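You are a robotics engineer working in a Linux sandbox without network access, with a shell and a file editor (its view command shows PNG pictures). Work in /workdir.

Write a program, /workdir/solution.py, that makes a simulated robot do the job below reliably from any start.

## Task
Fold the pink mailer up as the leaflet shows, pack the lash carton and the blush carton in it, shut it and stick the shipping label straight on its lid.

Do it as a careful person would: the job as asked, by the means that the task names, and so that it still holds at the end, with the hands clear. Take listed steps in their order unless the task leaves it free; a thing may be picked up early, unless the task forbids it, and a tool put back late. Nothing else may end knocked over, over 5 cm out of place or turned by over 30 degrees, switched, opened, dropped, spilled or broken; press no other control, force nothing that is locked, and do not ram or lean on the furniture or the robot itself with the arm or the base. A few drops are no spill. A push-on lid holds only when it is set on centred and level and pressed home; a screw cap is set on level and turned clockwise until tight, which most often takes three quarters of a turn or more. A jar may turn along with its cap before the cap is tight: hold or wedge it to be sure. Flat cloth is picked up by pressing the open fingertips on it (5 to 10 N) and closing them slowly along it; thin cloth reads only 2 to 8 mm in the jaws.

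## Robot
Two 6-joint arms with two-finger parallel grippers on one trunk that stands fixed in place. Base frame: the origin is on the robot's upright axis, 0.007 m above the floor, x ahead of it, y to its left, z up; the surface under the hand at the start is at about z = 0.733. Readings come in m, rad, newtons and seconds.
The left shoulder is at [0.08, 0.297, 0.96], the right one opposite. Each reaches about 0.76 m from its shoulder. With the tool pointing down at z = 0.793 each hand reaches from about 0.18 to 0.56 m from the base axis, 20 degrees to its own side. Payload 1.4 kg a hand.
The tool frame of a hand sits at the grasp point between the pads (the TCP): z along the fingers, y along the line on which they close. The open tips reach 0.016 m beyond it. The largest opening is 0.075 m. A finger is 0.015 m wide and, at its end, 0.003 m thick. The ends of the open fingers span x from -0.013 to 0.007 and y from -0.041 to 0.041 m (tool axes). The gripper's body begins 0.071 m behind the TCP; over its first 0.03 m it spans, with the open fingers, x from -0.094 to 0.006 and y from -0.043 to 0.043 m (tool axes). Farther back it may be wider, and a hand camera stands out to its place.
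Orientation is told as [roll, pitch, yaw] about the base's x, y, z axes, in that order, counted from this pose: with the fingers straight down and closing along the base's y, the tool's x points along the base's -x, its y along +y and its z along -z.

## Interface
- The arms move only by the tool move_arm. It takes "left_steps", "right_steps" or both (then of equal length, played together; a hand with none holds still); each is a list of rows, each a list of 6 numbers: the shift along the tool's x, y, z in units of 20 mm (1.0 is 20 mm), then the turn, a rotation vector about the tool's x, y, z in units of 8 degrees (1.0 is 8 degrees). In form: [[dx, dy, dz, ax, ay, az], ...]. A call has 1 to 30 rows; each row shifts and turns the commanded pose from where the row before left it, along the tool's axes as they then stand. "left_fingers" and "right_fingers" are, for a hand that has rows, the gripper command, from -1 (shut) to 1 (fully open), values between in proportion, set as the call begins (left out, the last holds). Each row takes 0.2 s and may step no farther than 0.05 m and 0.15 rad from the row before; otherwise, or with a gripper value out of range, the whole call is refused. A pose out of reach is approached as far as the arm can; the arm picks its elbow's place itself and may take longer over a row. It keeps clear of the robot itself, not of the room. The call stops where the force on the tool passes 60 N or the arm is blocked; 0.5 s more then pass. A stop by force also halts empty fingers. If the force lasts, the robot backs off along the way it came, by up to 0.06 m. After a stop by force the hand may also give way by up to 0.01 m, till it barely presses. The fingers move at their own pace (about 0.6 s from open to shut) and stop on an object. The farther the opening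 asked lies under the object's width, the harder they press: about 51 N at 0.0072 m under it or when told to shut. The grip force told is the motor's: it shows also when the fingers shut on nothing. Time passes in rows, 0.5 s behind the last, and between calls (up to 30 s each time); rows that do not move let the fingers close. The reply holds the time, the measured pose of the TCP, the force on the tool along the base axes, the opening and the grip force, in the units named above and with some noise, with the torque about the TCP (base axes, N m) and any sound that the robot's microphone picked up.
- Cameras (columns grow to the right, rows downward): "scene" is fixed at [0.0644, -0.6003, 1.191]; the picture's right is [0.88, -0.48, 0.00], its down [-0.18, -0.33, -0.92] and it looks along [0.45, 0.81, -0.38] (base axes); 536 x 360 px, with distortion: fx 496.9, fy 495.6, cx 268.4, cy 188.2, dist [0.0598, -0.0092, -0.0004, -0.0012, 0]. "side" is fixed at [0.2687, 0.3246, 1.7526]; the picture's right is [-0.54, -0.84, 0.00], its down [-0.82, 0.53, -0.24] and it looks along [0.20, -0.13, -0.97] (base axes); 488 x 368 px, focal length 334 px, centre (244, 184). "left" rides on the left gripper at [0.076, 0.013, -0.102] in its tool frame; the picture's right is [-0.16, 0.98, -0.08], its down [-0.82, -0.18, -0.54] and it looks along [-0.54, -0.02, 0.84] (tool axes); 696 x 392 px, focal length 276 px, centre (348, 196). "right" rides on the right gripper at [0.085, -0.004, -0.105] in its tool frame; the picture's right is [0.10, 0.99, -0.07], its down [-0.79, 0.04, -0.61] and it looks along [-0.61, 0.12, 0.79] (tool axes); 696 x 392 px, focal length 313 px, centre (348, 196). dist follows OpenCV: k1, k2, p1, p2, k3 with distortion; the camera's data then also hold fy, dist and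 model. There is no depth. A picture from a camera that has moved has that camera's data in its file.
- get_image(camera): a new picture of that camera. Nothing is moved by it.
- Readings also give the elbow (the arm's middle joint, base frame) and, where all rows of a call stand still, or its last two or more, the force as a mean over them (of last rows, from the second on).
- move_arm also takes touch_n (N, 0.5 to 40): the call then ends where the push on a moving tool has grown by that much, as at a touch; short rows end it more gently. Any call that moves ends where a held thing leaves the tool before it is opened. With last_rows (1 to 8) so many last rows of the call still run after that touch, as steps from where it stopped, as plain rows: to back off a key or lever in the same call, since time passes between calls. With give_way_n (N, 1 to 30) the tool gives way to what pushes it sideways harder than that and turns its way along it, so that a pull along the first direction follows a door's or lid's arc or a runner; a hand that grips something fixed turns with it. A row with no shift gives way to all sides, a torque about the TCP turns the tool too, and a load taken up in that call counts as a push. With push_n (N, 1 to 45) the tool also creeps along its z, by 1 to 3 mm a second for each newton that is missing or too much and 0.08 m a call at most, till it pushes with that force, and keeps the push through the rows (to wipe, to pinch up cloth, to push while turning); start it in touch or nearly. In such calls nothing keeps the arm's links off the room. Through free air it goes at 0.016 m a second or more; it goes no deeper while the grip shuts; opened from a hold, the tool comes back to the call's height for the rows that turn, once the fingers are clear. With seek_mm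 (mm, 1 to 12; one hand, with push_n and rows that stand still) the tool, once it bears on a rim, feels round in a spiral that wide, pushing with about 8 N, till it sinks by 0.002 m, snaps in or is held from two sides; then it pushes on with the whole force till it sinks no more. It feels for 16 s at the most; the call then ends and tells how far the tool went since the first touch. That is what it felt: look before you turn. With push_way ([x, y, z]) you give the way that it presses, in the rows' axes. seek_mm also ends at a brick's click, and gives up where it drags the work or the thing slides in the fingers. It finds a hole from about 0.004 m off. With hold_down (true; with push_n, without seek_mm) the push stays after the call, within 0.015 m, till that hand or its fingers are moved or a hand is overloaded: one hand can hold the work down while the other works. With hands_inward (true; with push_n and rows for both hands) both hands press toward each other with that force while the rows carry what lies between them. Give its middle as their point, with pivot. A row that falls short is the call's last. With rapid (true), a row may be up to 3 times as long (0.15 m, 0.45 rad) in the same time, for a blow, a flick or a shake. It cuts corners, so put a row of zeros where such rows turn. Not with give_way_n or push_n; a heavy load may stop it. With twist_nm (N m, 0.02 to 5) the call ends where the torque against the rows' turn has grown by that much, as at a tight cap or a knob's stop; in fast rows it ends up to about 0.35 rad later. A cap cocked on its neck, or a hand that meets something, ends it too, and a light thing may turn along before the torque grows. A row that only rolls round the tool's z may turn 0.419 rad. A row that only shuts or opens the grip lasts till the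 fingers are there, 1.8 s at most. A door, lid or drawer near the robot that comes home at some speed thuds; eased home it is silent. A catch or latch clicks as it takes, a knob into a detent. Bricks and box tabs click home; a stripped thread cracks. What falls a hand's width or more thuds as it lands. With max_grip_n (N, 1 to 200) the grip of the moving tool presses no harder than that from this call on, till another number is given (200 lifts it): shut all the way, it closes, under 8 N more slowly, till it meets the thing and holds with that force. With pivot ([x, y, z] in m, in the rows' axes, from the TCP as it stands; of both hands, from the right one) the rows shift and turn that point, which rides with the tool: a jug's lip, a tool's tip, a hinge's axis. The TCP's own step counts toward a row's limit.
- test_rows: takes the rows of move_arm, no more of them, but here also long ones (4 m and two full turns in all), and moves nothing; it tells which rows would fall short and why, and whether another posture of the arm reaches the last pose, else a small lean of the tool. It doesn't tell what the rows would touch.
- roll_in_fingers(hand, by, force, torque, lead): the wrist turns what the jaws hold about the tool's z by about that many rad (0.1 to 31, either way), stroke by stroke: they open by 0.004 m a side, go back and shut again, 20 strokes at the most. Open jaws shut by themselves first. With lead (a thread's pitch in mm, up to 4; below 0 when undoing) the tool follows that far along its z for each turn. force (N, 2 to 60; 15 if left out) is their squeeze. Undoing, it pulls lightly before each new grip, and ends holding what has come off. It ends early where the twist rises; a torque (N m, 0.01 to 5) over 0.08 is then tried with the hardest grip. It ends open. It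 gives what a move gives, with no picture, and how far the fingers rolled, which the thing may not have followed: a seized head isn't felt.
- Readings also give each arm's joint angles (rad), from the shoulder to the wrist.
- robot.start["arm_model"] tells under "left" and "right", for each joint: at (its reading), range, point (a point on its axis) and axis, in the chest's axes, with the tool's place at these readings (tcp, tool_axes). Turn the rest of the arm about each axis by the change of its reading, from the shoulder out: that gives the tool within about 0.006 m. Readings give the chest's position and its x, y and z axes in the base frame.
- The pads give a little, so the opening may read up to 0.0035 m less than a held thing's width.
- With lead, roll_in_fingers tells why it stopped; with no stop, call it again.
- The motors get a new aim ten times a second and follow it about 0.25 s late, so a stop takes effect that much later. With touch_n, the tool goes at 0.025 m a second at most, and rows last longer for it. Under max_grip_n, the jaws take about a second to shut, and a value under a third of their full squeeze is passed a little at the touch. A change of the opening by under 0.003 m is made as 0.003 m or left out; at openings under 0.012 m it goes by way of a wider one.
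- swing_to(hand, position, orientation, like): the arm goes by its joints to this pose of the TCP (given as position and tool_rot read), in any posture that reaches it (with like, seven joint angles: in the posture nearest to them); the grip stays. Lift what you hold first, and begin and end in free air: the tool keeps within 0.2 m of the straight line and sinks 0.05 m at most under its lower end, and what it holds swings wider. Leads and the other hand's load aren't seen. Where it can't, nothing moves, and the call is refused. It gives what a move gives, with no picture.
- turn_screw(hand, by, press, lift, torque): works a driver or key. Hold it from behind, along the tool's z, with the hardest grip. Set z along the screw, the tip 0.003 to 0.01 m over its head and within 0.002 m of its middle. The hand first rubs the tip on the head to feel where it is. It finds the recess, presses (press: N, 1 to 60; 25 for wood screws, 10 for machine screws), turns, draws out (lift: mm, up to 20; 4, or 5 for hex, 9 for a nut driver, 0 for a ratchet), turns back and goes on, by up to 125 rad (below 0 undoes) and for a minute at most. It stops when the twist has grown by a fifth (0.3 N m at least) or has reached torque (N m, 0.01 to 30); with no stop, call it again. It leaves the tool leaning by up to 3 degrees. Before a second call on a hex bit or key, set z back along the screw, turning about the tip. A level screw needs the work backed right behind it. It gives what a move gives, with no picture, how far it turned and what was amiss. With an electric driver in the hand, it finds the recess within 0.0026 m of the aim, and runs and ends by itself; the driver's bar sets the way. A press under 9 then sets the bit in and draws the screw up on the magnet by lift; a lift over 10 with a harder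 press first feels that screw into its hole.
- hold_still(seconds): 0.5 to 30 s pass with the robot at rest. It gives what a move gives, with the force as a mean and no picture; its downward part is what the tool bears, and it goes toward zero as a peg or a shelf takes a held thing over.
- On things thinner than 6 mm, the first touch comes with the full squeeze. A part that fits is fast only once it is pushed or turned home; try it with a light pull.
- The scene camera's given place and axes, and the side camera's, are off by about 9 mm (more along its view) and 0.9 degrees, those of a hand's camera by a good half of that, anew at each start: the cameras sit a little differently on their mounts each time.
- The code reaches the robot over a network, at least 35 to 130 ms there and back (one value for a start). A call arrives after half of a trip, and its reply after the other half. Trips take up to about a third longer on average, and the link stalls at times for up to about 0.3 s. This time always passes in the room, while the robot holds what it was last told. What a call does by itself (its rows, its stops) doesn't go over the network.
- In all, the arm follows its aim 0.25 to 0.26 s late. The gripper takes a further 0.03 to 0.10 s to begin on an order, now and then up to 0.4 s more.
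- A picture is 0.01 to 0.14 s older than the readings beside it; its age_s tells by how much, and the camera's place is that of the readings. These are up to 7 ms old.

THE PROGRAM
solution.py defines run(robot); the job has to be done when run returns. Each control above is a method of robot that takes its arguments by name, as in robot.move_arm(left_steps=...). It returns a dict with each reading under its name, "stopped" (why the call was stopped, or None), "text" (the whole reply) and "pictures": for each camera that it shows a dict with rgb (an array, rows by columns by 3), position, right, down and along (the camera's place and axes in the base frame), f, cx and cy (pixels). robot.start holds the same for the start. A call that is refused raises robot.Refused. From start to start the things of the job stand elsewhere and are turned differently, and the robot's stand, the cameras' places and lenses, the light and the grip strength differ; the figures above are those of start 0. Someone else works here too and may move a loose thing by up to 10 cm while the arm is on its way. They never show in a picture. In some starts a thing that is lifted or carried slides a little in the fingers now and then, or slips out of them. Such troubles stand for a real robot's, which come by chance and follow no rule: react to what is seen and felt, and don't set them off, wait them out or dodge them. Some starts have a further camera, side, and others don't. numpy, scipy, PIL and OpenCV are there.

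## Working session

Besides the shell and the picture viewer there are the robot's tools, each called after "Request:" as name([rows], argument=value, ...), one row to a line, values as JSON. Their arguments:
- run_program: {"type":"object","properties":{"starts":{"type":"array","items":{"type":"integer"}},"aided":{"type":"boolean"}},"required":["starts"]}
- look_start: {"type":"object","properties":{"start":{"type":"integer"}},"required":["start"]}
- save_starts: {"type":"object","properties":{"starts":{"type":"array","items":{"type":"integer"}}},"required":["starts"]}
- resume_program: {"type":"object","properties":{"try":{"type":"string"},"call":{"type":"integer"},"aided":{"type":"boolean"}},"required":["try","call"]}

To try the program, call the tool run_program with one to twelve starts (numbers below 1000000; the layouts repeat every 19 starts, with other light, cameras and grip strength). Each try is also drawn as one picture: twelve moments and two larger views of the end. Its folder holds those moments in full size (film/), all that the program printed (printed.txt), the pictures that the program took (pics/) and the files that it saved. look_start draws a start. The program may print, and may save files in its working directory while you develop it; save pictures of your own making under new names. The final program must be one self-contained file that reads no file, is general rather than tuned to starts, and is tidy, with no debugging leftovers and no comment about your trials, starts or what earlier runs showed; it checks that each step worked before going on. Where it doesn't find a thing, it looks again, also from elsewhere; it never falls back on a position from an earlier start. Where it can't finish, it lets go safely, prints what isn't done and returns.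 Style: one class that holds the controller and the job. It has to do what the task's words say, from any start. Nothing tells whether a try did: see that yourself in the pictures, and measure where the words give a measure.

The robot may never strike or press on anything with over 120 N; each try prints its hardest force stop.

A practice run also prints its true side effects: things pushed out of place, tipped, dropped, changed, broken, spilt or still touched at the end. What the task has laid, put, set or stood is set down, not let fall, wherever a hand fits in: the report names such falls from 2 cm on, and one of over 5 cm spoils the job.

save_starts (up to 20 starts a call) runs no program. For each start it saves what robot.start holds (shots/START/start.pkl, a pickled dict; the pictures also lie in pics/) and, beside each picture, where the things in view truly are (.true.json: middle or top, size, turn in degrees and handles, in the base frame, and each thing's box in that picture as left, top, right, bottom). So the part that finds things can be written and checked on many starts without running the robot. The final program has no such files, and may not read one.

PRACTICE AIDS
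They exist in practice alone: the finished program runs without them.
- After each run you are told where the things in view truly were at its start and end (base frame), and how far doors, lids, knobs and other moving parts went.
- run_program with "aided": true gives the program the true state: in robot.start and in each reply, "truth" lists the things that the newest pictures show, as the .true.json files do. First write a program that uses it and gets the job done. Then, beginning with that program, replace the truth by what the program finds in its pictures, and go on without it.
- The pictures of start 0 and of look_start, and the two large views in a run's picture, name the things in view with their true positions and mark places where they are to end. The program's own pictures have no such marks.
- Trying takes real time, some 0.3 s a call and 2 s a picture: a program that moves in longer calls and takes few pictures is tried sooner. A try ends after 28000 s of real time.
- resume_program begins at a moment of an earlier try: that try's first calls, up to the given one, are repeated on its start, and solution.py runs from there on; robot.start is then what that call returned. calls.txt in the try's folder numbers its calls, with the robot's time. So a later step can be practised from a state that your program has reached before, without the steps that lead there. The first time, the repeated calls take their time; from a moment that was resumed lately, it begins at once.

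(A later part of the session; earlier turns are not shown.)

```bash
cd /workdir; d=$(ls -dt runs/*|head -1); cat $d/printed.txt; python3 -c "
from mont import *
f=sorted(glob.glob('$d/pics/*.png'))[4:]
mont('v/a.png',4,480,[cv2.imread(x)[60:320,150:420] for x in f[:7]])
mont('v/b.png',4,450,f[7:])
"
```

```text
left 18.4 [0.353 0.108 0.817] err [1.3 3.6 1.1] [ 0.4 -0.4  0. ] F [4.4, 0.2, -0.8] None []
left 19.4 [0.353 0.108 0.765] err [1.6 1.8 2.4] [ 0.4 -0.3  0.1] F [0.6, 1.1, 2.2] None []
left 20.2 [0.353 0.108 0.757] err [1.6 1.4 2.7] [ 0.3 -0.1  0.2] F [0.2, 0.8, 1.1] None []
left 21.0 [0.353 0.108 0.747] err [ 3.  -1.8 12.1] [-0.8 -0.4  0.2] F [0.6, 1.0, 6.7] None []
left 21.8 [0.353 0.108 0.737] err [ 5.3 -6.8 20.8] [-2.5 -0.3  0.1] F [-2.1, 3.7, 10.9] None []
  >  ([0.357, 0.021, 0.743], -89.0, 0) {}
right 23.9 [ 0.348 -0.223  0.905] err [-2.   1.5  0.1] [ 0.   0.3 -0.2] F [-2.7, 1.2, -0.1] None []
right 25.3 [ 0.348 -0.223  0.765] err [ 1.4  0.2 -1.8] [-0.1 -0.2 -0.1] F [-1.2, 0.6, 1.3] None []
right 26.1 [ 0.348 -0.223  0.752] err [1.1 0.1 3. ] [ 0.1 -0.  -0.1] F [-0.4, -1.4, 5.5] None []
right 27.0 [ 0.348 -0.208  0.754] err [ 2.  -8.9  1.3] [-0.9 -0.1 -0.8] F [2.2, -9.1, 6.8] None []
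  >  ([0.357, 0.02, 0.743], -89.0, 0) {}
right 27.8 [ 0.348 -0.198  0.755] err [  1.9 -17.7   0.7] [-3.  -0.2 -1. ] F [1.0, -10.4, 5.5] None []
  >  ([0.357, 0.02, 0.743], -89.0, 0) {}
right 28.6 [ 0.348 -0.196  0.765] err [  1.6 -18.7  -8.6] [-4.3 -0.4 -0.3] F [1.8, -6.3, -2.4] None []
  >  ([0.358, 0.021, 0.743], -89.0, 0) {}
right 29.4 [ 0.348 -0.188  0.78 ] err [  1.8 -23.2  -9.2] [-5.4 -0.8 -0.2] F [1.5, -6.2, -0.7] None []
  >  ([0.358, 0.023, 0.743], -89.0, 0) {'riw': 5, 'rwt': 5, 'row': 1}
  >  ([0.358, 0.023, 0.743], -89.0, 0) {'riw': 5, 'rwt': 5, 'row': 1}
right 30.4 [ 0.347 -0.168  0.8  ] err [-1.  -3.5 -4.2] [-1.9 -0.1  0.2] F [3.9, -0.1, -2.2] None []
  >  ([0.358, 0.024, 0.743], -89.0, 0) {}
right 31.2 [ 0.347 -0.138  0.815] err [-1.  -0.6 -0.2] [-0.7  0.1  0. ] F [3.3, 0.0, -1.6] None []
  >  ([0.358, 0.024, 0.743], -89.0, 0) {}
  >  ([0.358, 0.024, 0.743], -89.0, 0) {}
right 32.4 [ 0.346 -0.098  0.835] err [-1.   0.8 -0.3] [0.1 0.5 0.1] F [0.1, -0.8, -3.1] None []
  >  ([0.358, 0.024, 0.743], -89.0, 0) {}
right 33.3 [ 0.345 -0.058  0.84 ] err [-0.4 -0.8 -0.8] [0.1 0.3 0.1] F [-4.0, -2.5, 1.0] None []
  >  ([0.358, 0.023, 0.743], -89.0, 0) {}
  >  ([0.358, 0.023, 0.743], -89.0, 0) {}
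right 34.9 [ 0.347 -0.178  0.875] err [-3.  -1.9 -4.9] [-0.5  0.7 -0.2] F [-0.1, 0.5, -2.1] None []
  >  ([0.358, 0.023, 0.743], -89.0, 0) {}
  >  ([0.358, 0.023, 0.743], -89.0, 0) {}
  >  ([0.358, 0.023, 0.743], -89.0, 0) {}
```

View /workdir/v/a.png

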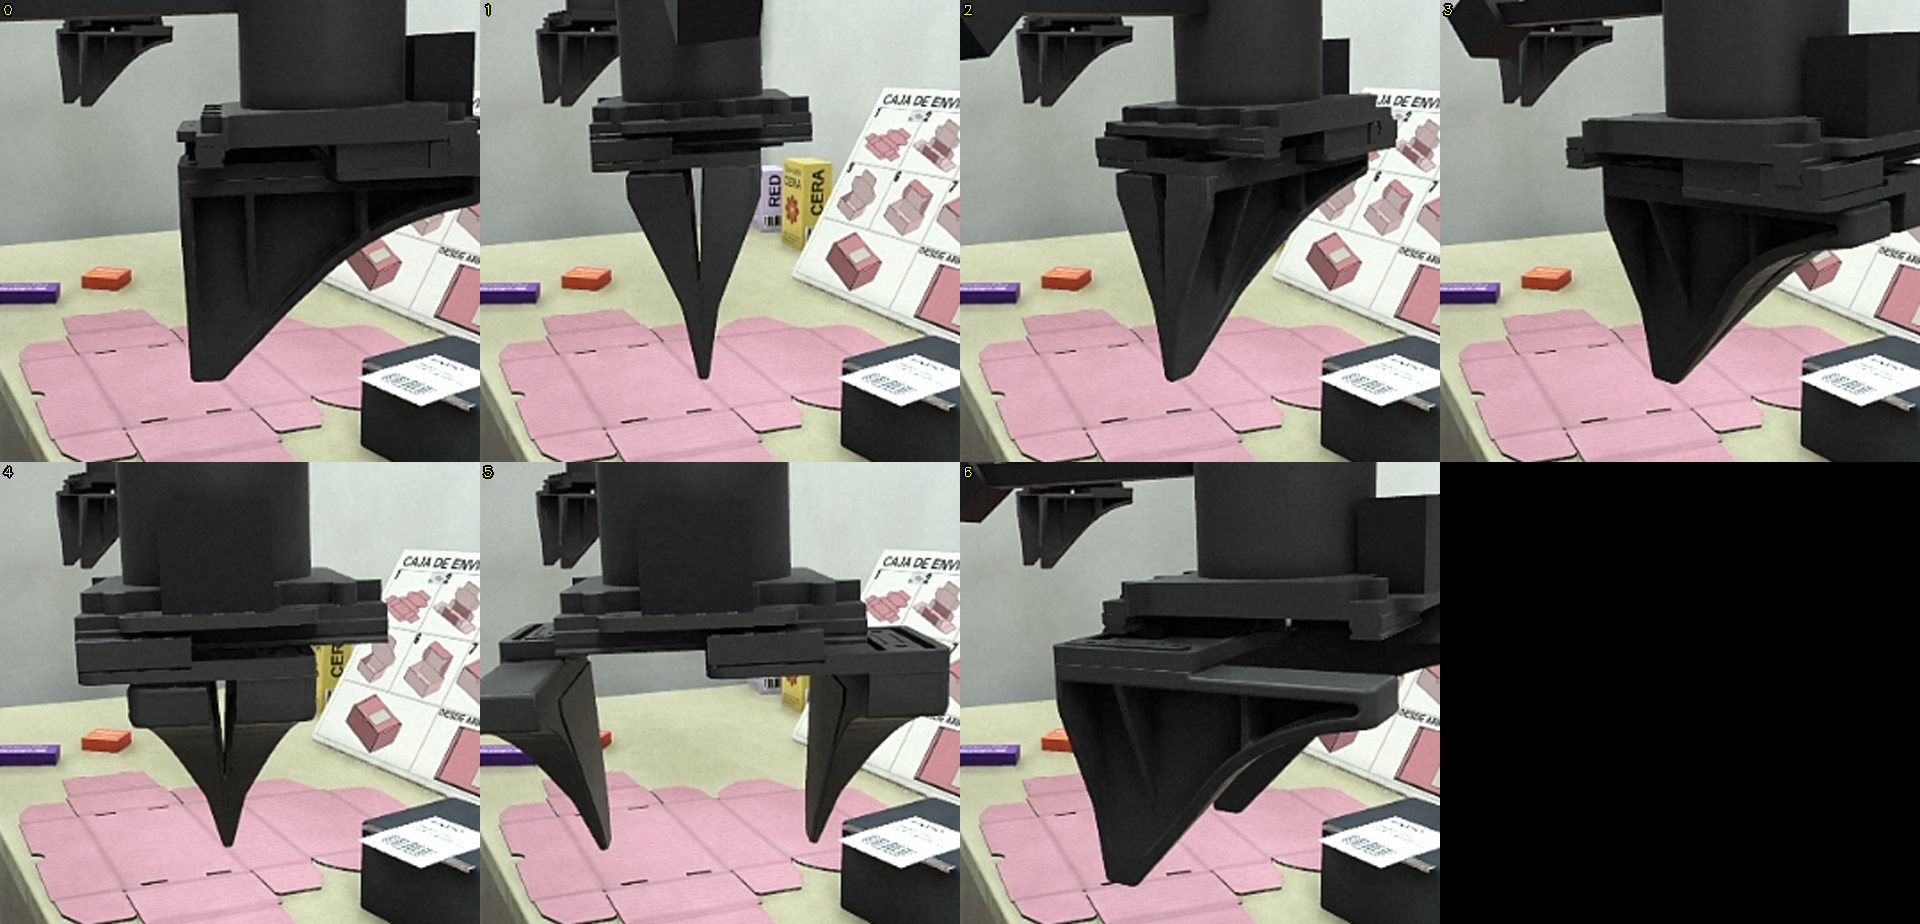

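View /workdir/v/b.png

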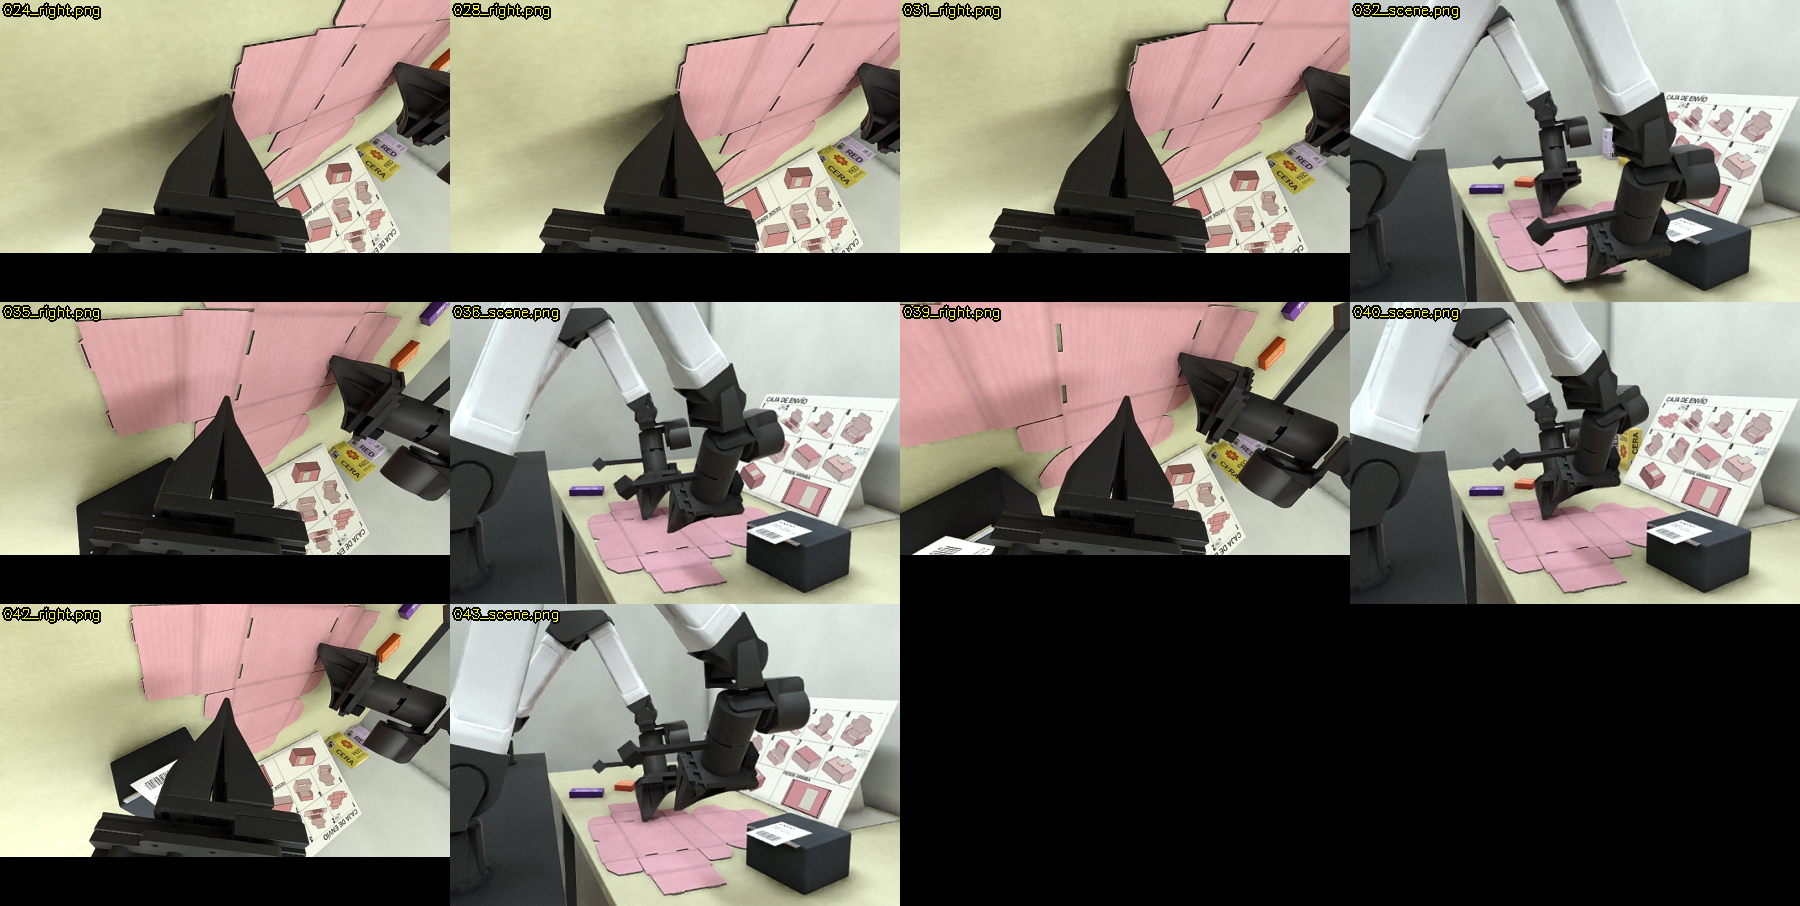

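```bash
cd /workdir; cat > t3.py <<'E'
from dev.vis0 import *
for run in ['runs/004_start15','runs/003_start15','runs/003_start0']:
  L=pickle.load(open(run+'/log.pkl','rb'))
  for h in SIDE:
    E=[];T=[];V=[];qp=None
    for n,k,r,c,_ in L[1:]:
        if n!='move_arm' or h+'_steps' not in k: continue
        p,R=np.array(r[h+'_position']),rpy(*r[h+'_tool_rot'],deg=False)
        q=ik(h,p,R)[0]; qc=ik(h,*c[h])[0]; _,_,P,A=chain(h,q)
        J=np.c_[np.cross(A,p-P),A]; T.append(J@np.r_[r[h+'_wrist_force'],r[h+'_torque']]); E.append(q-qc); V.append(np.sign(qc-qp) if qp is not None else q*0); qp=qc
    E=np.array(E);T=np.array(T);V=np.array(V)
    print(run,h)
    for j in range(6):
        a=np.polyfit(E[:,j],T[:,j],1); print('  ',j,a.round(2),'res',(T[:,j]-np.polyval(a,E[:,j])).std().round(2),'err std deg',np.degrees(E[:,j].std()).round(2),'vs dir',np.degrees(np.polyfit(V[:,j],E[:,j],1)).round(2),'Tdir',np.polyfit(V[:,j],T[:,j],1).round(2))
P=pics('runs/004_start15')
for i,ax in [(4,0),(5,1)]:
    c,p,rd,T=P[i]; t,R=camRT(p); pp,Rr=np.array(rd['right_position']),rpy(*rd['right_tool_rot'],deg=False)
    g=p['rgb'].mean(2); out=[]
    for z in [20,19,18,17,16,15,14,13,12,10,5,0,-5,-10,-15,-20,-25,-30,-35,-40,-45,-50,-55,-60,-65,-70,-75,-80,-90,-100]:
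        u=np.arange(-120,60,.25); X=np.zeros((len(u),3)); X[:,ax]=u; X[:,2]=z
        uv,_=proj(p,t,R,X/1e3@Rr.T+pp); v=ndi.map_coordinates(g,[uv[:,1],uv[:,0]],order=1)<110
        v&=abs(u)<(50 if ax else 120); v&=(u<25)|(ax==1)
        if v.any(): out.append((z,float(u[v].min()),float(u[v].max())))
    print(out)
E
python3 t3.py
```

```text
runs/004_start15 left
 ** On entry to DLASCL parameter number  4 had an illegal value
 ** On entry to DLASCL parameter number  4 had an illegal value
 ** On entry to DLASCL parameter number  4 had an illegal value
 ** On entry to DLASCL parameter number  4 had an illegal value
 ** On entry to DLASCL parameter number  5 had an illegal value
 ** On entry to DLASCL parameter number  4 had an illegal value
numpy/lib/_polynomial_impl.py:674: RuntimeWarning: invalid value encountered in divide
  lhs /= scale
Traceback (most recent call last):
  File "/workdir/t3.py", line 14, in <module>
    a=np.polyfit(E[:,j],T[:,j],1); print('  ',j,a.round(2),'res',(T[:,j]-np.polyval(a,E[:,j])).std().round(2),'err std deg',np.degrees(E[:,j].std()).round(2),'vs dir',np.degrees(np.polyfit(V[:,j],E[:,j],1)).round(2),'Tdir',np.polyfit(V[:,j],T[:,j],1).round(2))
                                                                                                                                                                                  ~~~~~~~~~~^^^^^^^^^^^^^^^^^
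numpy.linalg.LinAlgError: SVD did not converge in Linear Least Squares
```

```bash
cd /workdir; sed -i "s/E=np.array(E);T=np.array(T);V=np.array(V)/E=np.array(E);T=np.array(T);V=np.array(V)+np.random.randn(len(V),6)*1e-6/; s/,'runs\/003_start0'\]/]/" t3.py; python3 t3.py
```

```text
runs/004_start15 left
   0 [116.39   0.07] res 0.1 err std deg 0.09 vs dir [-46231.05      0.23] Tdir [-223292.44       0.54]
   1 [66.2   0.02] res 0.12 err std deg 0.93 vs dir [-0.96 -0.37] Tdir [-1.24 -0.29]
   2 [-34.82  -0.9 ] res 0.42 err std deg 0.31 vs dir [-0.47  0.05] Tdir [ 0.8  -1.34]
   3 [33.81 -0.64] res 0.27 err std deg 0.72 vs dir [-0.96  0.28] Tdir [-1.08 -0.89]
   4 [15.2   0.02] res 0.14 err std deg 1.04 vs dir [9880.14   -0.32] Tdir [159564.59     -0.15]
   5 [8.91 0.02] res 0.03 err std deg 0.28 vs dir [252471.91     -0.3 ] Tdir [47919.89    -0.04]
runs/004_start15 right
   0 [74.55 -0.09] res 0.47 err std deg 0.7 vs dir [-0.33 -0.2 ] Tdir [-0.55 -0.31]
   1 [69.03 -0.15] res 0.63 err std deg 0.39 vs dir [ 0.03 -0.02] Tdir [ 0.1  -0.16]
   2 [64.97 -0.22] res 0.86 err std deg 0.33 vs dir [-0.1   0.05] Tdir [-0.37 -0.24]
   3 [-0.39 -0.05] res 0.56 err std deg 0.47 vs dir [-0.14  0.13] Tdir [-0.28 -0.09]
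   4 [13.73 -0.03] res 0.18 err std deg 1.59 vs dir [ 1.08 -0.61] Tdir [ 0.27 -0.17]
   5 [11.38  0.02] res 0.11 err std deg 0.61 vs dir [-0.36  0.15] Tdir [-0.11  0.03]
runs/003_start15 left
   0 [ 3.23 -0.02] res 0.41 err std deg 0.31 vs dir [-0.11  0.07] Tdir [-0.07 -0.02]
   1 [-11.62   0.08] res 0.44 err std deg 0.64 vs dir [-0.44 -0.34] Tdir [0.07 0.15]
   2 [28.39 -0.02] res 1.12 err std deg 0.99 vs dir [-0.53  0.37] Tdir [-0.12  0.16]
   3 [-31.87  -0.02] res 0.83 err std deg 0.65 vs dir [-0.01 -0.21] Tdir [0.03 0.09]
   4 [10.37  0.03] res 0.13 err std deg 0.32 vs dir [-0.28 -0.07] Tdir [-0.05  0.02]
   5 [-1.06  0.01] res 0.1 err std deg 0.27 vs dir [-0.09 -0.09] Tdir [-0.    0.01]
runs/003_start15 right
   0 [-18.49   0.03] res 0.37 err std deg 0.29 vs dir [-0.06  0.12] Tdir [-0.08 -0.03]
   1 [-8.31  0.21] res 0.33 err std deg 0.42 vs dir [-0.26 -0.04] Tdir [0.16 0.21]
   2 [18.27  0.26] res 1.28 err std deg 0.51 vs dir [-0.14  0.13] Tdir [-0.52  0.22]
   3 [6.9 0.2] res 0.98 err std deg 0.5 vs dir [-0.27 -0.03] Tdir [0.17 0.21]
   4 [ 5.21 -0.  ] res 0.16 err std deg 0.29 vs dir [-0.18 -0.12] Tdir [-0.07 -0.02]
   5 [1.24 0.04] res 0.17 err std deg 0.3 vs dir [-0.2  -0.12] Tdir [-0.08  0.02]
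[(20, -119.75, -72.25), (19, -119.75, -72.25), (18, -119.75, -5.5), (17, -16.75, -4.5), (16, -17.75, -4.0), (15, -18.75, -4.0), (14, -73.75, -3.75), (13, -76.75, -3.75), (12, -119.75, -3.75), (10, -119.75, -3.75), (5, -119.75, -3.25), (0, -113.75, -3.0), (-5, -114.0, -2.75), (-10, -101.25, -2.25), (-15, -102.75, -2.0), (-20, -105.0, 24.75), (-25, -107.25, 24.0), (-30, -109.25, -0.75), (-35, -104.75, -0.5), (-40, -74.75, 0.0), (-45, -119.75, 0.5), (-50, -96.25, 0.75), (-55, -113.5, 0.75), (-60, -114.0, 1.0), (-65, -113.75, 1.25), (-70, -118.75, 1.0), (-75, -118.25, -1.5), (-80, -115.5, 1.75), (-90, -108.75, -8.5), (-100, -108.5, -22.0)]
[(17, -11.75, -8.0), (16, -12.0, -7.75), (15, -12.0, -7.5), (14, -12.25, -7.25), (13, -12.5, -7.25), (12, -12.5, -7.0), (10, -12.75, -6.5), (5, -13.25, -5.25), (0, -14.0, -4.0), (-5, -14.75, -3.0), (-10, -15.25, -1.75), (-15, -16.75, 0.0), (-20, -18.25, 42.0), (-25, -20.25, 45.5), (-30, -22.0, 7.25), (-35, -23.75, 9.75), (-40, -42.25, 12.0), (-45, -38.25, 14.75), (-50, -46.5, 17.0), (-55, -45.5, 19.25), (-60, -46.0, 20.0), (-65, -38.0, 19.75), (-70, -31.75, 33.25), (-75, -31.5, 33.5), (-80, -49.75, 33.75), (-90, -49.5, 32.5), (-100, -31.5, 49.75)]
```

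```bash
cd /workdir
cat >> dev/base0.py <<'E'
    def now(s,n): return [t['now'] for t in s.log[-1][2]['truth'] if t['name']=='pink mailer '+n][0]
    def path(s,paths,**k):
        rows={}
        for h,ps in paths.items():
            rows[h]=[]
            for p,R,F in ps:
                q,mg=ik(h,p-R@TIP,R); assert mg>0,(h,p,q)
                _,_,P,A=chain(h,q); rows[h].append(chain(h,q+np.cross(A,p-P)@F/KP)[:2])
        out={h:[] for h in rows}
        for i in range(len(ps)):
            n=max(int(max(1,np.ceil(np.linalg.norm(rows[h][i][0]-s.cmd[h][0])/.03),np.ceil(np.linalg.norm(rv(s.cmd[h][1].T@rows[h][i][1]))/.14))) for h in rows)
            for h in rows:
                (p0,Ra),(p,R)=s.cmd[h],rows[h][i]; w=rv(Ra.T@R)
                out[h]+=[list((Ra@ex(w*j/n)).T@(p-p0)/n/0.02)+list(w/n/np.radians(8)) for j in range(n)]; s.cmd[h]=(p,R)
        for i in range(0,len(out[h]),30):
            r=s.call('move_arm',**{h+'_steps':out[h][i:i+30] for h in out},**k)
            e=[l for l in r['text'].split('\n') if not l.startswith(('left_','right_','chest','time')) and 'joints allow' not in l]
            if e: print(r['time'],e)
        return r
TIP=np.array([-.004,0,.016]); KP=np.array([75,70,70,34,14,10.])
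E
cat > dev/e4.py <<'E'
def run(robot):
    b=B(robot); b.quiet=True
    m=[t for t in robot.start['truth'] if t['name']=='pink mailer'][0]
    c=np.array(m['centre']); c[2]=m['foot_top_z'][0]; M=rz(np.radians(m['yaw']))
    W=lambda x,y,z:c+M@np.array([x,y,z])/1e3
    def P(p,R,F=(0,0,0)): return W(*p),R,M@F
    def go(h,*ps,**k): b.path({h:ps},**k)
    def st(h,tag=''):
        p,R=b.meas(h); print(tag,(M.T@(p+R@TIP-c)*1e3).round(0),(M.T@b.last[h+'_wrist_force']).round(1),end=''); b.ang()
    try:
        RL=rpy(-20,0,0)
        go('left',P((-70,0,60),RL),P((-70,0,10),RL),P((-70,0,3),RL),P((-70,0,3),RL,(0,0,-6)),P((-70,0,3),RL,(0,0,-15)),left_fingers=-1); st('left')
        RR=ry(np.radians(-15))@rx(.3)@rpy(0,0,90)
        go('right',P((55,-135,150),RR),right_fingers=-1)
        def arc(a,r=63,f=0,dz=0): a=np.radians(a); return P((55,-56.5-r*np.cos(a),r*np.sin(a)+dz),RR,(0,f*np.cos(a),-f*np.sin(a)))
        a0=0
        for a1 in [20,40,60]:
            if a0>12: break
            go('right',arc(a0,78,0,10),arc(a0,78,0,-3),arc(a0,70,0,-2),arc(a0,65,0,-2),arc(a0,65,5,-2)); st('right','in')
            for a in np.linspace(a0,a1,4)[1:]: go('right',arc(a-3,65,5),arc(a,65,5)); st('right',round(a))
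            go('right',arc(a1,80)); st('right','free'); a0=b.now('front wall')
        b.pic('scene','right')
        for a1 in [60,90,110,130,150]:
            go('right',arc(a0,85),arc(max(0,a0-25),85),arc(max(3,a0-25),45))
            go('right',*[arc(a,50) for a in np.linspace(a0-10,a1,8)]); st('right',a1)
            go('right',arc(a1-10,70),arc(60,85)); st('right','free'); a0=b.now('front wall')
        b.call('hold_still',seconds=5);b.ang()
        b.pic('scene','right')
    finally: b.save()
E
cat dev/kin.py dev/base0.py dev/e4.py > solution.py
```

```text
(no output)
```

Request:
run_program(starts=[15], aided=true)

```text
start 15: the program ran to its end; ended at 40 s after 37 calls; force stops 0; side effects: order box is still touched; picture: runs/005_start15/film.png
truly, at the start (base frame, m): pink mailer middle [0.354, 0.031, 0.743], turned -89.0 degrees; lash carton middle [0.266, 0.363, 0.75], turned 163.0 degrees; pink mailer inside top [0.358, 0.031, 0.745], turned -89.0 degrees; blush carton middle [0.383, 0.398, 0.751], turned -34.0 degrees; shipping label middle [0.498, -0.21, 0.817], turned -74.0 degrees; pink mailer right front ear middle [0.27, -0.091, 0.743], turned to -0.0 degrees (shut 90.0, open 0.0); pink mailer front wall middle [0.267, 0.029, 0.743], turned to 0.0 degrees (shut 90.0, open 0.0); pink mailer right outer wall middle [0.357, -0.099, 0.743], turned to -0.0 degrees (shut 90.0, open 0.0); pink mailer right wall top middle [0.358, -0.134, 0.743], turned to 0.0 degrees (shut 90.0, open 0.0); pink mailer right inner wall middle [0.359, -0.168, 0.743], turned to 0.0 degrees (shut 90.0, open 0.0); pink mailer left inner wall middle [0.35, 0.23, 0.743], turned to 0.0 degrees (shut 90.0, open 0.0); pink mailer left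 wall top middle [0.35, 0.196, 0.743], turned to 0.0 degrees (shut 90.0, open 0.0); pink mailer right back ear middle [0.444, -0.087, 0.743], turned to 0.0 degrees (shut 90.0, open 0.0); pink mailer left outer wall middle [0.351, 0.161, 0.743], turned to -0.0 degrees (shut 90.0, open 0.0); pink mailer back wall middle [0.442, 0.033, 0.743], turned to -0.0 degrees (shut 90.0, open 0.0); pink mailer left front ear middle [0.265, 0.149, 0.743], turned to -0.0 degrees (shut 90.0, open 0.0)
truly, at the end (base frame, m): pink mailer middle [0.354, 0.031, 0.743], turned -89.0 degrees; lash carton middle [0.266, 0.363, 0.75], turned 163.0 degrees; pink mailer inside top [0.358, 0.031, 0.745], turned -89.0 degrees; blush carton middle [0.383, 0.398, 0.751], turned -34.0 degrees; shipping label middle [0.498, -0.21, 0.817], turned -74.0 degrees; pink mailer left outer wall middle [0.351, 0.161, 0.743], turned to 0.0 degrees (shut 90.0, open 0.0); pink mailer left wall top middle [0.35, 0.196, 0.743], turned to -0.0 degrees (shut 90.0, open 0.0); pink mailer left front ear middle [0.265, 0.149, 0.743], turned to 0.0 degrees (shut 90.0, open 0.0); pink mailer left back ear middle [0.438, 0.153, 0.743], turned to 0.0 degrees (shut 90.0, open 0.0); pink mailer front wall middle [0.266, 0.029, 0.743], turned to 0.0 degrees (shut 90.0, open 0.0); pink mailer back wall middle [0.442, 0.033, 0.743], turned to 0.0 degrees (shut 90.0, open 0.0); pink mailer left inner wall middle [0.349, 0.23, 0.743], turned to -0.0 degrees (shut 90.0, open 0.0); pink mailer left lid wing middle [0.526, 0.146, 0.743], turned to 0.0 degrees (shut 90.0, open 0.0); pink mailer lid middle [0.529, 0.035, 0.743], turned to -0.0 degrees (shut 90.0, open 0.0); pink mailer right outer wall middle [0.357, -0.099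, 0.743], turned to -0.0 degrees (shut 90.0, open 0.0); pink mailer right front ear middle [0.27, -0.091, 0.743], turned to -0.0 degrees (shut 90.0, open 0.0)
truly, parts that move: pink mailer right front ear turns from 90 (shut) to 0 (open) degrees: -0 at the start, -0 to -0 on the way, -0 at the end; pink mailer front wall turns from 90 (shut) to 0 (open) degrees: 0 at the start, 0 to 0 on the way, 0 at the end; pink mailer right outer wall turns from 90 (shut) to 0 (open) degrees: -0 at the start, -0 to -0 on the way, -0 at the end; pink mailer right wall top turns from 90 (shut) to 0 (open) degrees: 0 at the start, 0 to 0 on the way, -0 at the end; pink mailer right inner wall turns from 90 (shut) to 0 (open) degrees: 0 at the start, 0 to 0 on the way, 0 at the end; pink mailer left inner wall turns from 90 (shut) to 0 (open) degrees: 0 at the start, 0 to 0 on the way, -0 at the end; pink mailer left wall top turns from 90 (shut) to 0 (open) degrees: 0 at the start, 0 to 0 on the way, -0 at the end; pink mailer right back ear turns from 90 (shut) to 0 (open) degrees: 0 at the start, 0 to 0 on the way, 0 at the end
] [ 0.3 -0.8 -3.5]  >  ([0.354, 0.031, 0.743], -89.0, 0) {}
24.5 ["right hand out of reach, approached as far as the arm can: row 2 (row 2: the arm would meet the robot's body; short by 0.011 m and 0.0 rad)"]
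25.3 ["right hand out of reach, approached as far as the arm can: row 1 (row 1: the arm would meet the robot's body; short by 0.013 m and 0.0 rad)"]
90 [  65. -243.  123.] [-0.5  0.6  0.5]  >  ([0.354, 0.031, 0.743], -89.0, 0) {}
free [  71. -280.  147.] [-0.4  1.6 -0.6]  >  ([0.354, 0.031, 0.743], -89.0, 0) {}
27.5 ["right hand out of reach, approached as far as the arm can: row 2 (row 2: the arm would meet the robot's body; short by 0.019 m and 0.0 rad)"]
28.3 ["right hand out of reach, approached as far as the arm can: row 1 (row 1: the arm would meet the robot's body; short by 0.011 m and 0.0 rad)"]
110 [  70. -304.  123.] [-0.7 -0.9 -0.5]  >  ([0.354, 0.031, 0.743], -89.0, 0) {}
29.2 ["right hand out of reach, approached as far as the arm can: row 2 (row 2: the arm would meet the robot's body; short by 0.012 m and 0.0 rad)"]
free [  74. -314.  146.] [ 2.4  2.9 -0.6]  >  ([0.354, 0.031, 0.743], -89.0, 0) {}
30.1 ["right hand out of reach, approached as far as the arm can: row 1 (row 1: the arm would meet the robot's body; short by 0.03 m and 0.0 rad)"]
30.8 ["right hand out of reach, approached as far as the arm can: row 1 (row 1: the arm would meet the robot's body; short by 0.012 m and 0.0 rad)"]
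130 [  74. -314.  146.] [ 1.3  2.7 -1.5]  >  ([0.354, 0.031, 0.743], -89.0, 0) {}
31.8 ["right hand out of reach, approached as far as the arm can: row 2 (row 2: the arm would meet the robot's body; short by 0.021 m and 0.0 rad)", 'the right forearm leant on something, up to 4 N']
free [  76. -312.  169.] [ 0.   1.2 -1.9]  >  ([0.354, 0.031, 0.743], -89.0, 0) {}
32.6 ["right hand out of reach, approached as far as the arm can: row 1 (row 1: the arm would meet the robot's body; short by 0.029 m and 0.0 rad)"]
33.4 ["right hand out of reach, approached as far as the arm can: row 1 (row 1: the arm would meet the robot's body; short by 0.012 m and 0.0 rad)"]
150 [  76. -312.  169.] [-0.6  0.9 -1.4]  >  ([0.354, 0.031, 0.743], -89.0, 0) {}
34.4 ["right hand out of reach, approached as far as the arm can: row 2 (row 2: the arm would meet the robot's body; short by 0.01 m and 0.0 rad)", 'the right forearm leant on something, up to 6 N']
free [  74. -312.  195.] [ 1.1  2.6 -1.1]  >  ([0.354, 0.031, 0.743], -89.0, 0) {}
  >  ([0.354, 0.031, 0.743], -89.0, 0) {}
```

```bash
cd /workdir; d=$(ls -dt runs/*|head -1); head -5 $d/printed.txt; python3 -c "
import cv2;print(cv2.imread('$d/film.png').shape)"; ls $d/film
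```

```text
 [-74.  -2.   1.] [-0.6  2.  16.5]  >  ([0.354, 0.031, 0.743], -89.0, 0) {}
7.6 ["right hand out of reach, approached as far as the arm can: row 4 (row 4: the arm would meet the robot's body; short by 0.01 m and 0.0 rad)"]
in [  54. -135.   51.] [ 1.8 -1.3  7.8]  >  ([0.354, 0.031, 0.743], -89.0, 0) {}
7 [  58. -136.   53.] [-0.8  0.  -1.7]  >  ([0.354, 0.031, 0.743], -89.0, 0) {}
13 [  59. -136.   60.] [-0.  -0.8 -2. ]  >  ([0.354, 0.031, 0.743], -89.0, 0) {}
(1000, 1280, 3)
00_0s.png
01_6s.png
02_11s.png
03_11s.png
04_17s.png
05_21s.png
06_26s.png
07_32s.png
08_40s.png
09_40s.png
10_40s.png
11_40s.png
```

View /workdir/runs/005_start15/film.png

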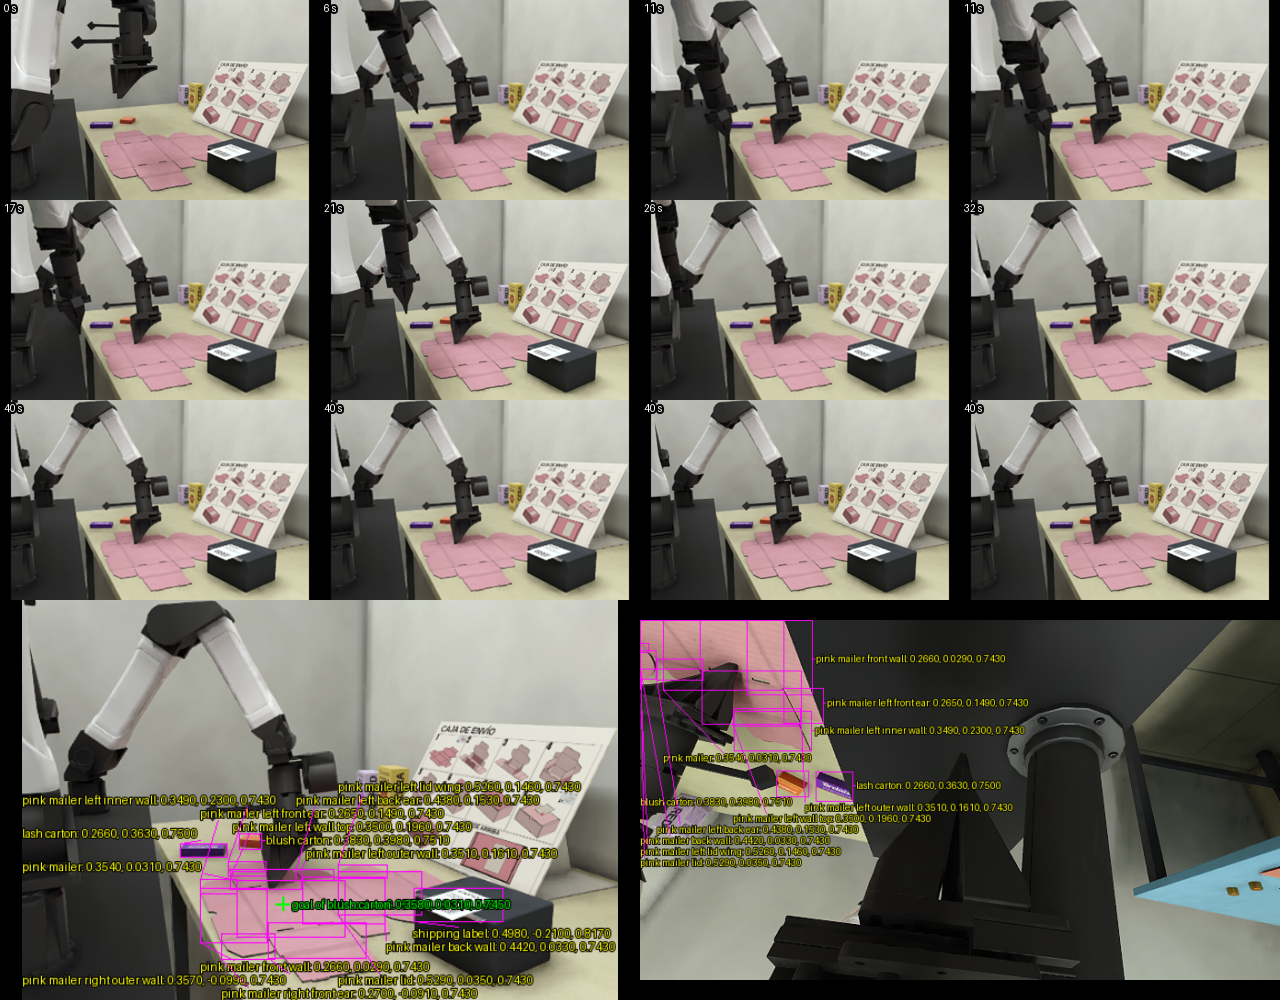

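```bash
cd /workdir; python3 - <<'E'
s=open('dev/base0.py').read()
s=s.replace("            if e: print(r['time'],e)\n","            if e: print(r['time'],e)\n            if 'out of reach' in r['text']: raise SystemExit\n")
s="_f=open('out.txt','w'); _p=print\ndef print(*a,**k): _p(*a,**k,file=_f,flush=True)\n"+s
open('dev/base0.py','w').write(s)
E
cat dev/kin.py dev/base0.py dev/e4.py > solution.py
```

```text
(no output)
```

Request:
run_program(starts=[9], aided=true)

```text
start 9: the program ran to its end; ended at 58 s after 37 calls; force stops 0; side effects: order box is still touched; picture: runs/006_start9/film.png
truly, at the start (base frame, m): pink mailer middle [0.439, 0.037, 0.74], turned -90.0 degrees; lash carton middle [0.579, 0.375, 0.748], turned 176.0 degrees; pink mailer inside top [0.443, 0.037, 0.742], turned -90.0 degrees; blush carton middle [0.628, 0.262, 0.748], turned -131.0 degrees; shipping label middle [0.562, -0.211, 0.814], turned -124.0 degrees; pink mailer right front ear middle [0.353, -0.083, 0.74], turned to -0.0 degrees (shut 90.0, open 0.0); pink mailer right outer wall middle [0.44, -0.093, 0.74], turned to -0.0 degrees (shut 90.0, open 0.0); pink mailer right wall top middle [0.44, -0.128, 0.74], turned to 0.0 degrees (shut 90.0, open 0.0); pink mailer right inner wall middle [0.44, -0.162, 0.74], turned to 0.0 degrees (shut 90.0, open 0.0); pink mailer front wall middle [0.352, 0.037, 0.74], turned to 0.0 degrees (shut 90.0, open 0.0); pink mailer right back ear middle [0.526, -0.083, 0.74], turned to 0.0 degrees (shut 90.0, open 0.0); pink mailer back wall middle [0.528, 0.037, 0.74], turned to -0.0 degrees (shut 90.0, open 0.0); pink mailer left front ear middle [0.353, 0.157, 0.74], turned to -0.0 degrees (shut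 90.0, open 0.0); label feeder middle [0.596, -0.234, 0.776], turned -124.0 degrees; pink mailer left outer wall middle [0.439, 0.167, 0.74], turned to -0.0 degrees (shut 90.0, open 0.0); pink mailer right lid wing middle [0.614, -0.073, 0.74], turned to 0.0 degrees (shut 90.0, open 0.0)
truly, at the end (base frame, m): pink mailer middle [0.443, 0.037, 0.74], turned -88.0 degrees; lash carton middle [0.579, 0.375, 0.748], turned 176.0 degrees; pink mailer inside top [0.447, 0.037, 0.742], turned -88.0 degrees; blush carton middle [0.628, 0.262, 0.748], turned -131.0 degrees; shipping label middle [0.562, -0.211, 0.814], turned -124.0 degrees; pink mailer left outer wall middle [0.438, 0.167, 0.741], turned to 0.0 degrees (shut 90.0, open 0.0); pink mailer left wall top middle [0.437, 0.202, 0.741], turned to -0.0 degrees (shut 90.0, open 0.0); pink mailer right front ear middle [0.361, -0.086, 0.741], turned to 0.0 degrees (shut 90.0, open 0.0); pink mailer left front ear middle [0.352, 0.153, 0.741], turned to 0.0 degrees (shut 90.0, open 0.0); pink mailer left back ear middle [0.525, 0.16, 0.741], turned to 0.0 degrees (shut 90.0, open 0.0); pink mailer front wall middle [0.356, 0.034, 0.74], turned to 0.0 degrees (shut 90.0, open 0.0); pink mailer left inner wall middle [0.435, 0.236, 0.741], turned to -0.0 degrees (shut 90.0, open 0.0); pink mailer back wall middle [0.531, 0.041, 0.74], turned to 0.0 degrees (shut 90.0, open 0.0); pink mailer right outer wall middle [0.448, -0.093, 0.741], turned to 0.0 degrees (shut 90.0, open 0.0); pink mailer right wall top middle [0.45, -0.128, 0.741], turned to -0.0 degrees (shut 90.0, open 0.0); pink mailer left lid wing middle [0.613, 0.154, 0.741], turned to 0.0 degrees (shut 90.0, open 0.0)
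truly, parts that move: pink mailer right front ear turns from 90 (shut) to 0 (open) degrees: -0 at the start, -0 to -0 on the way, 0 at the end; pink mailer right outer wall turns from 90 (shut) to 0 (open) degrees: -0 at the start, -0 to -0 on the way, 0 at the end; pink mailer right wall top turns from 90 (shut) to 0 (open) degrees: 0 at the start, 0 to 0 on the way, -0 at the end; pink mailer right inner wall turns from 90 (shut) to 0 (open) degrees: 0 at the start, 0 to 0 on the way, -0 at the end; pink mailer front wall turns from 90 (shut) to 0 (open) degrees: 0 at the start, 0 to 0 on the way, 0 at the end; pink mailer right back ear turns from 90 (shut) to 0 (open) degrees: 0 at the start, 0 to 0 on the way, 0 at the end; pink mailer back wall turns from 90 (shut) to 0 (open) degrees: -0 at the start, -0 to -0 on the way, 0 at the end; pink mailer left front ear turns from 90 (shut) to 0 (open) degrees: -0 at the start, -0 to -0 on the way, 0 at the end
```

```bash
cd /workdir; d=$(ls -dt runs/*|head -1); cat $d/out.txt; for g in egl osmesa; do MUJOCO_GL=$g timeout 60 python3 -c "
import mujoco
m=mujoco.MjModel.from_xml_string('<mujoco><worldbody><geom size=\"1\"/></worldbody></mujoco>');d=mujoco.MjData(m);r=mujoco.Renderer(m);r.update_scene(d);print(r.render().shape)" 2>&1 | tail -1; done
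```

```text
 [-72.  -1.   0.] [ 0.9  1.6 14.4]  >  ([0.439, 0.037, 0.74], -90.0, 0) {}
in [  57. -115.   12.] [ 2.1 -5.2  9.7]  >  ([0.443, 0.037, 0.74], -88.0, 0) {}
7 [  57. -114.   12.] [-1.1 -1.8  2.6]  >  ([0.443, 0.037, 0.74], -88.0, 0) {}
13 [  57. -106.   18.] [-0.3  0.5 -0.3]  >  ([0.443, 0.037, 0.74], -88.0, 0) {}
20 [  57. -104.   24.] [-0.1  0.  -0.8]  >  ([0.443, 0.037, 0.74], -88.0, 0) {}
free [  55. -129.   26.] [0.5 0.3 0. ]  >  ([0.443, 0.037, 0.74], -88.0, 0) {}
in [  52. -103.   12.] [ 1.6 -3.9  5. ]  >  ([0.443, 0.037, 0.74], -88.0, 0) {}
13 [  57. -104.   17.] [-1.8  0.8 -1.5]  >  ([0.443, 0.037, 0.74], -88.0, 0) {}
27 [  60. -101.   29.] [-3.9  1.7 -2.4]  >  ([0.443, 0.037, 0.74], -88.0, 0) {}
40 [ 63. -98.  36.] [-0.  -0.6 -0.8]  >  ([0.443, 0.037, 0.74], -88.0, 0) {}
free [  54. -114.   51.] [-0.9  1.1 -0.1]  >  ([0.443, 0.037, 0.74], -88.0, 0) {}
in [ 51. -98.  16.] [-1.8 -0.3  1.4]  >  ([0.443, 0.037, 0.74], -88.0, 0) {}
20 [  59. -103.   24.] [ 0.3 -0.6 -3.8]  >  ([0.443, 0.037, 0.74], -88.0, 0) {}
40 [ 63. -98.  37.] [ 2.7 -3.1  0.4]  >  ([0.443, 0.037, 0.74], -88.0, 0) {}
60 [ 63. -88.  48.] [ 2.  -1.1  1.3]  >  ([0.443, 0.037, 0.74], -88.0, 0) {}
free [ 57. -94.  67.] [-2.1  2.  -1.6]  >  ([0.443, 0.037, 0.74], -88.0, 0) {}
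60 [ 54. -85.  40.] [ 0.6 -0.6 -0.6]  >  ([0.443, 0.037, 0.74], -88.0, 0) {}
free [  57. -101.   70.] [ 0.5  0.1 -2.5]  >  ([0.443, 0.037, 0.74], -88.0, 0) {}
90 [ 55. -57.  51.] [ 1.4 -2.7 -0.8]  >  ([0.443, 0.037, 0.74], -88.0, 0) {}
free [ 55. -98.  72.] [-1.6  1.3 -0.4]  >  ([0.443, 0.037, 0.74], -88.0, 0) {}
110 [ 54. -39.  48.] [ 1.6 -3.  -1.3]  >  ([0.443, 0.037, 0.74], -88.0, 0) {}
free [ 54. -98.  72.] [ 0.9  1.1 -0.2]  >  ([0.443, 0.037, 0.74], -88.0, 0) {}
130 [ 52. -25.  41.] [ 3.6 -4.9  1. ]  >  ([0.443, 0.037, 0.74], -88.0, 0) {}
free [  55. -100.   73.] [-2.   1.7 -1.5]  >  ([0.443, 0.037, 0.74], -88.0, 0) {}
150 [ 56. -13.  26.] [ 1.7 -3.6  0.6]  >  ([0.443, 0.037, 0.74], -88.0, 0) {}
free [ 56. -98.  72.] [-3.   4.9 -0.9]  >  ([0.443, 0.037, 0.74], -88.0, 0) {}
  >  ([0.443, 0.037, 0.74], -88.0, 0) {}
AttributeError: 'NoneType' object has no attribute 'eglQueryString'
AttributeError: 'NoneType' object has no attribute 'glGetError'
```

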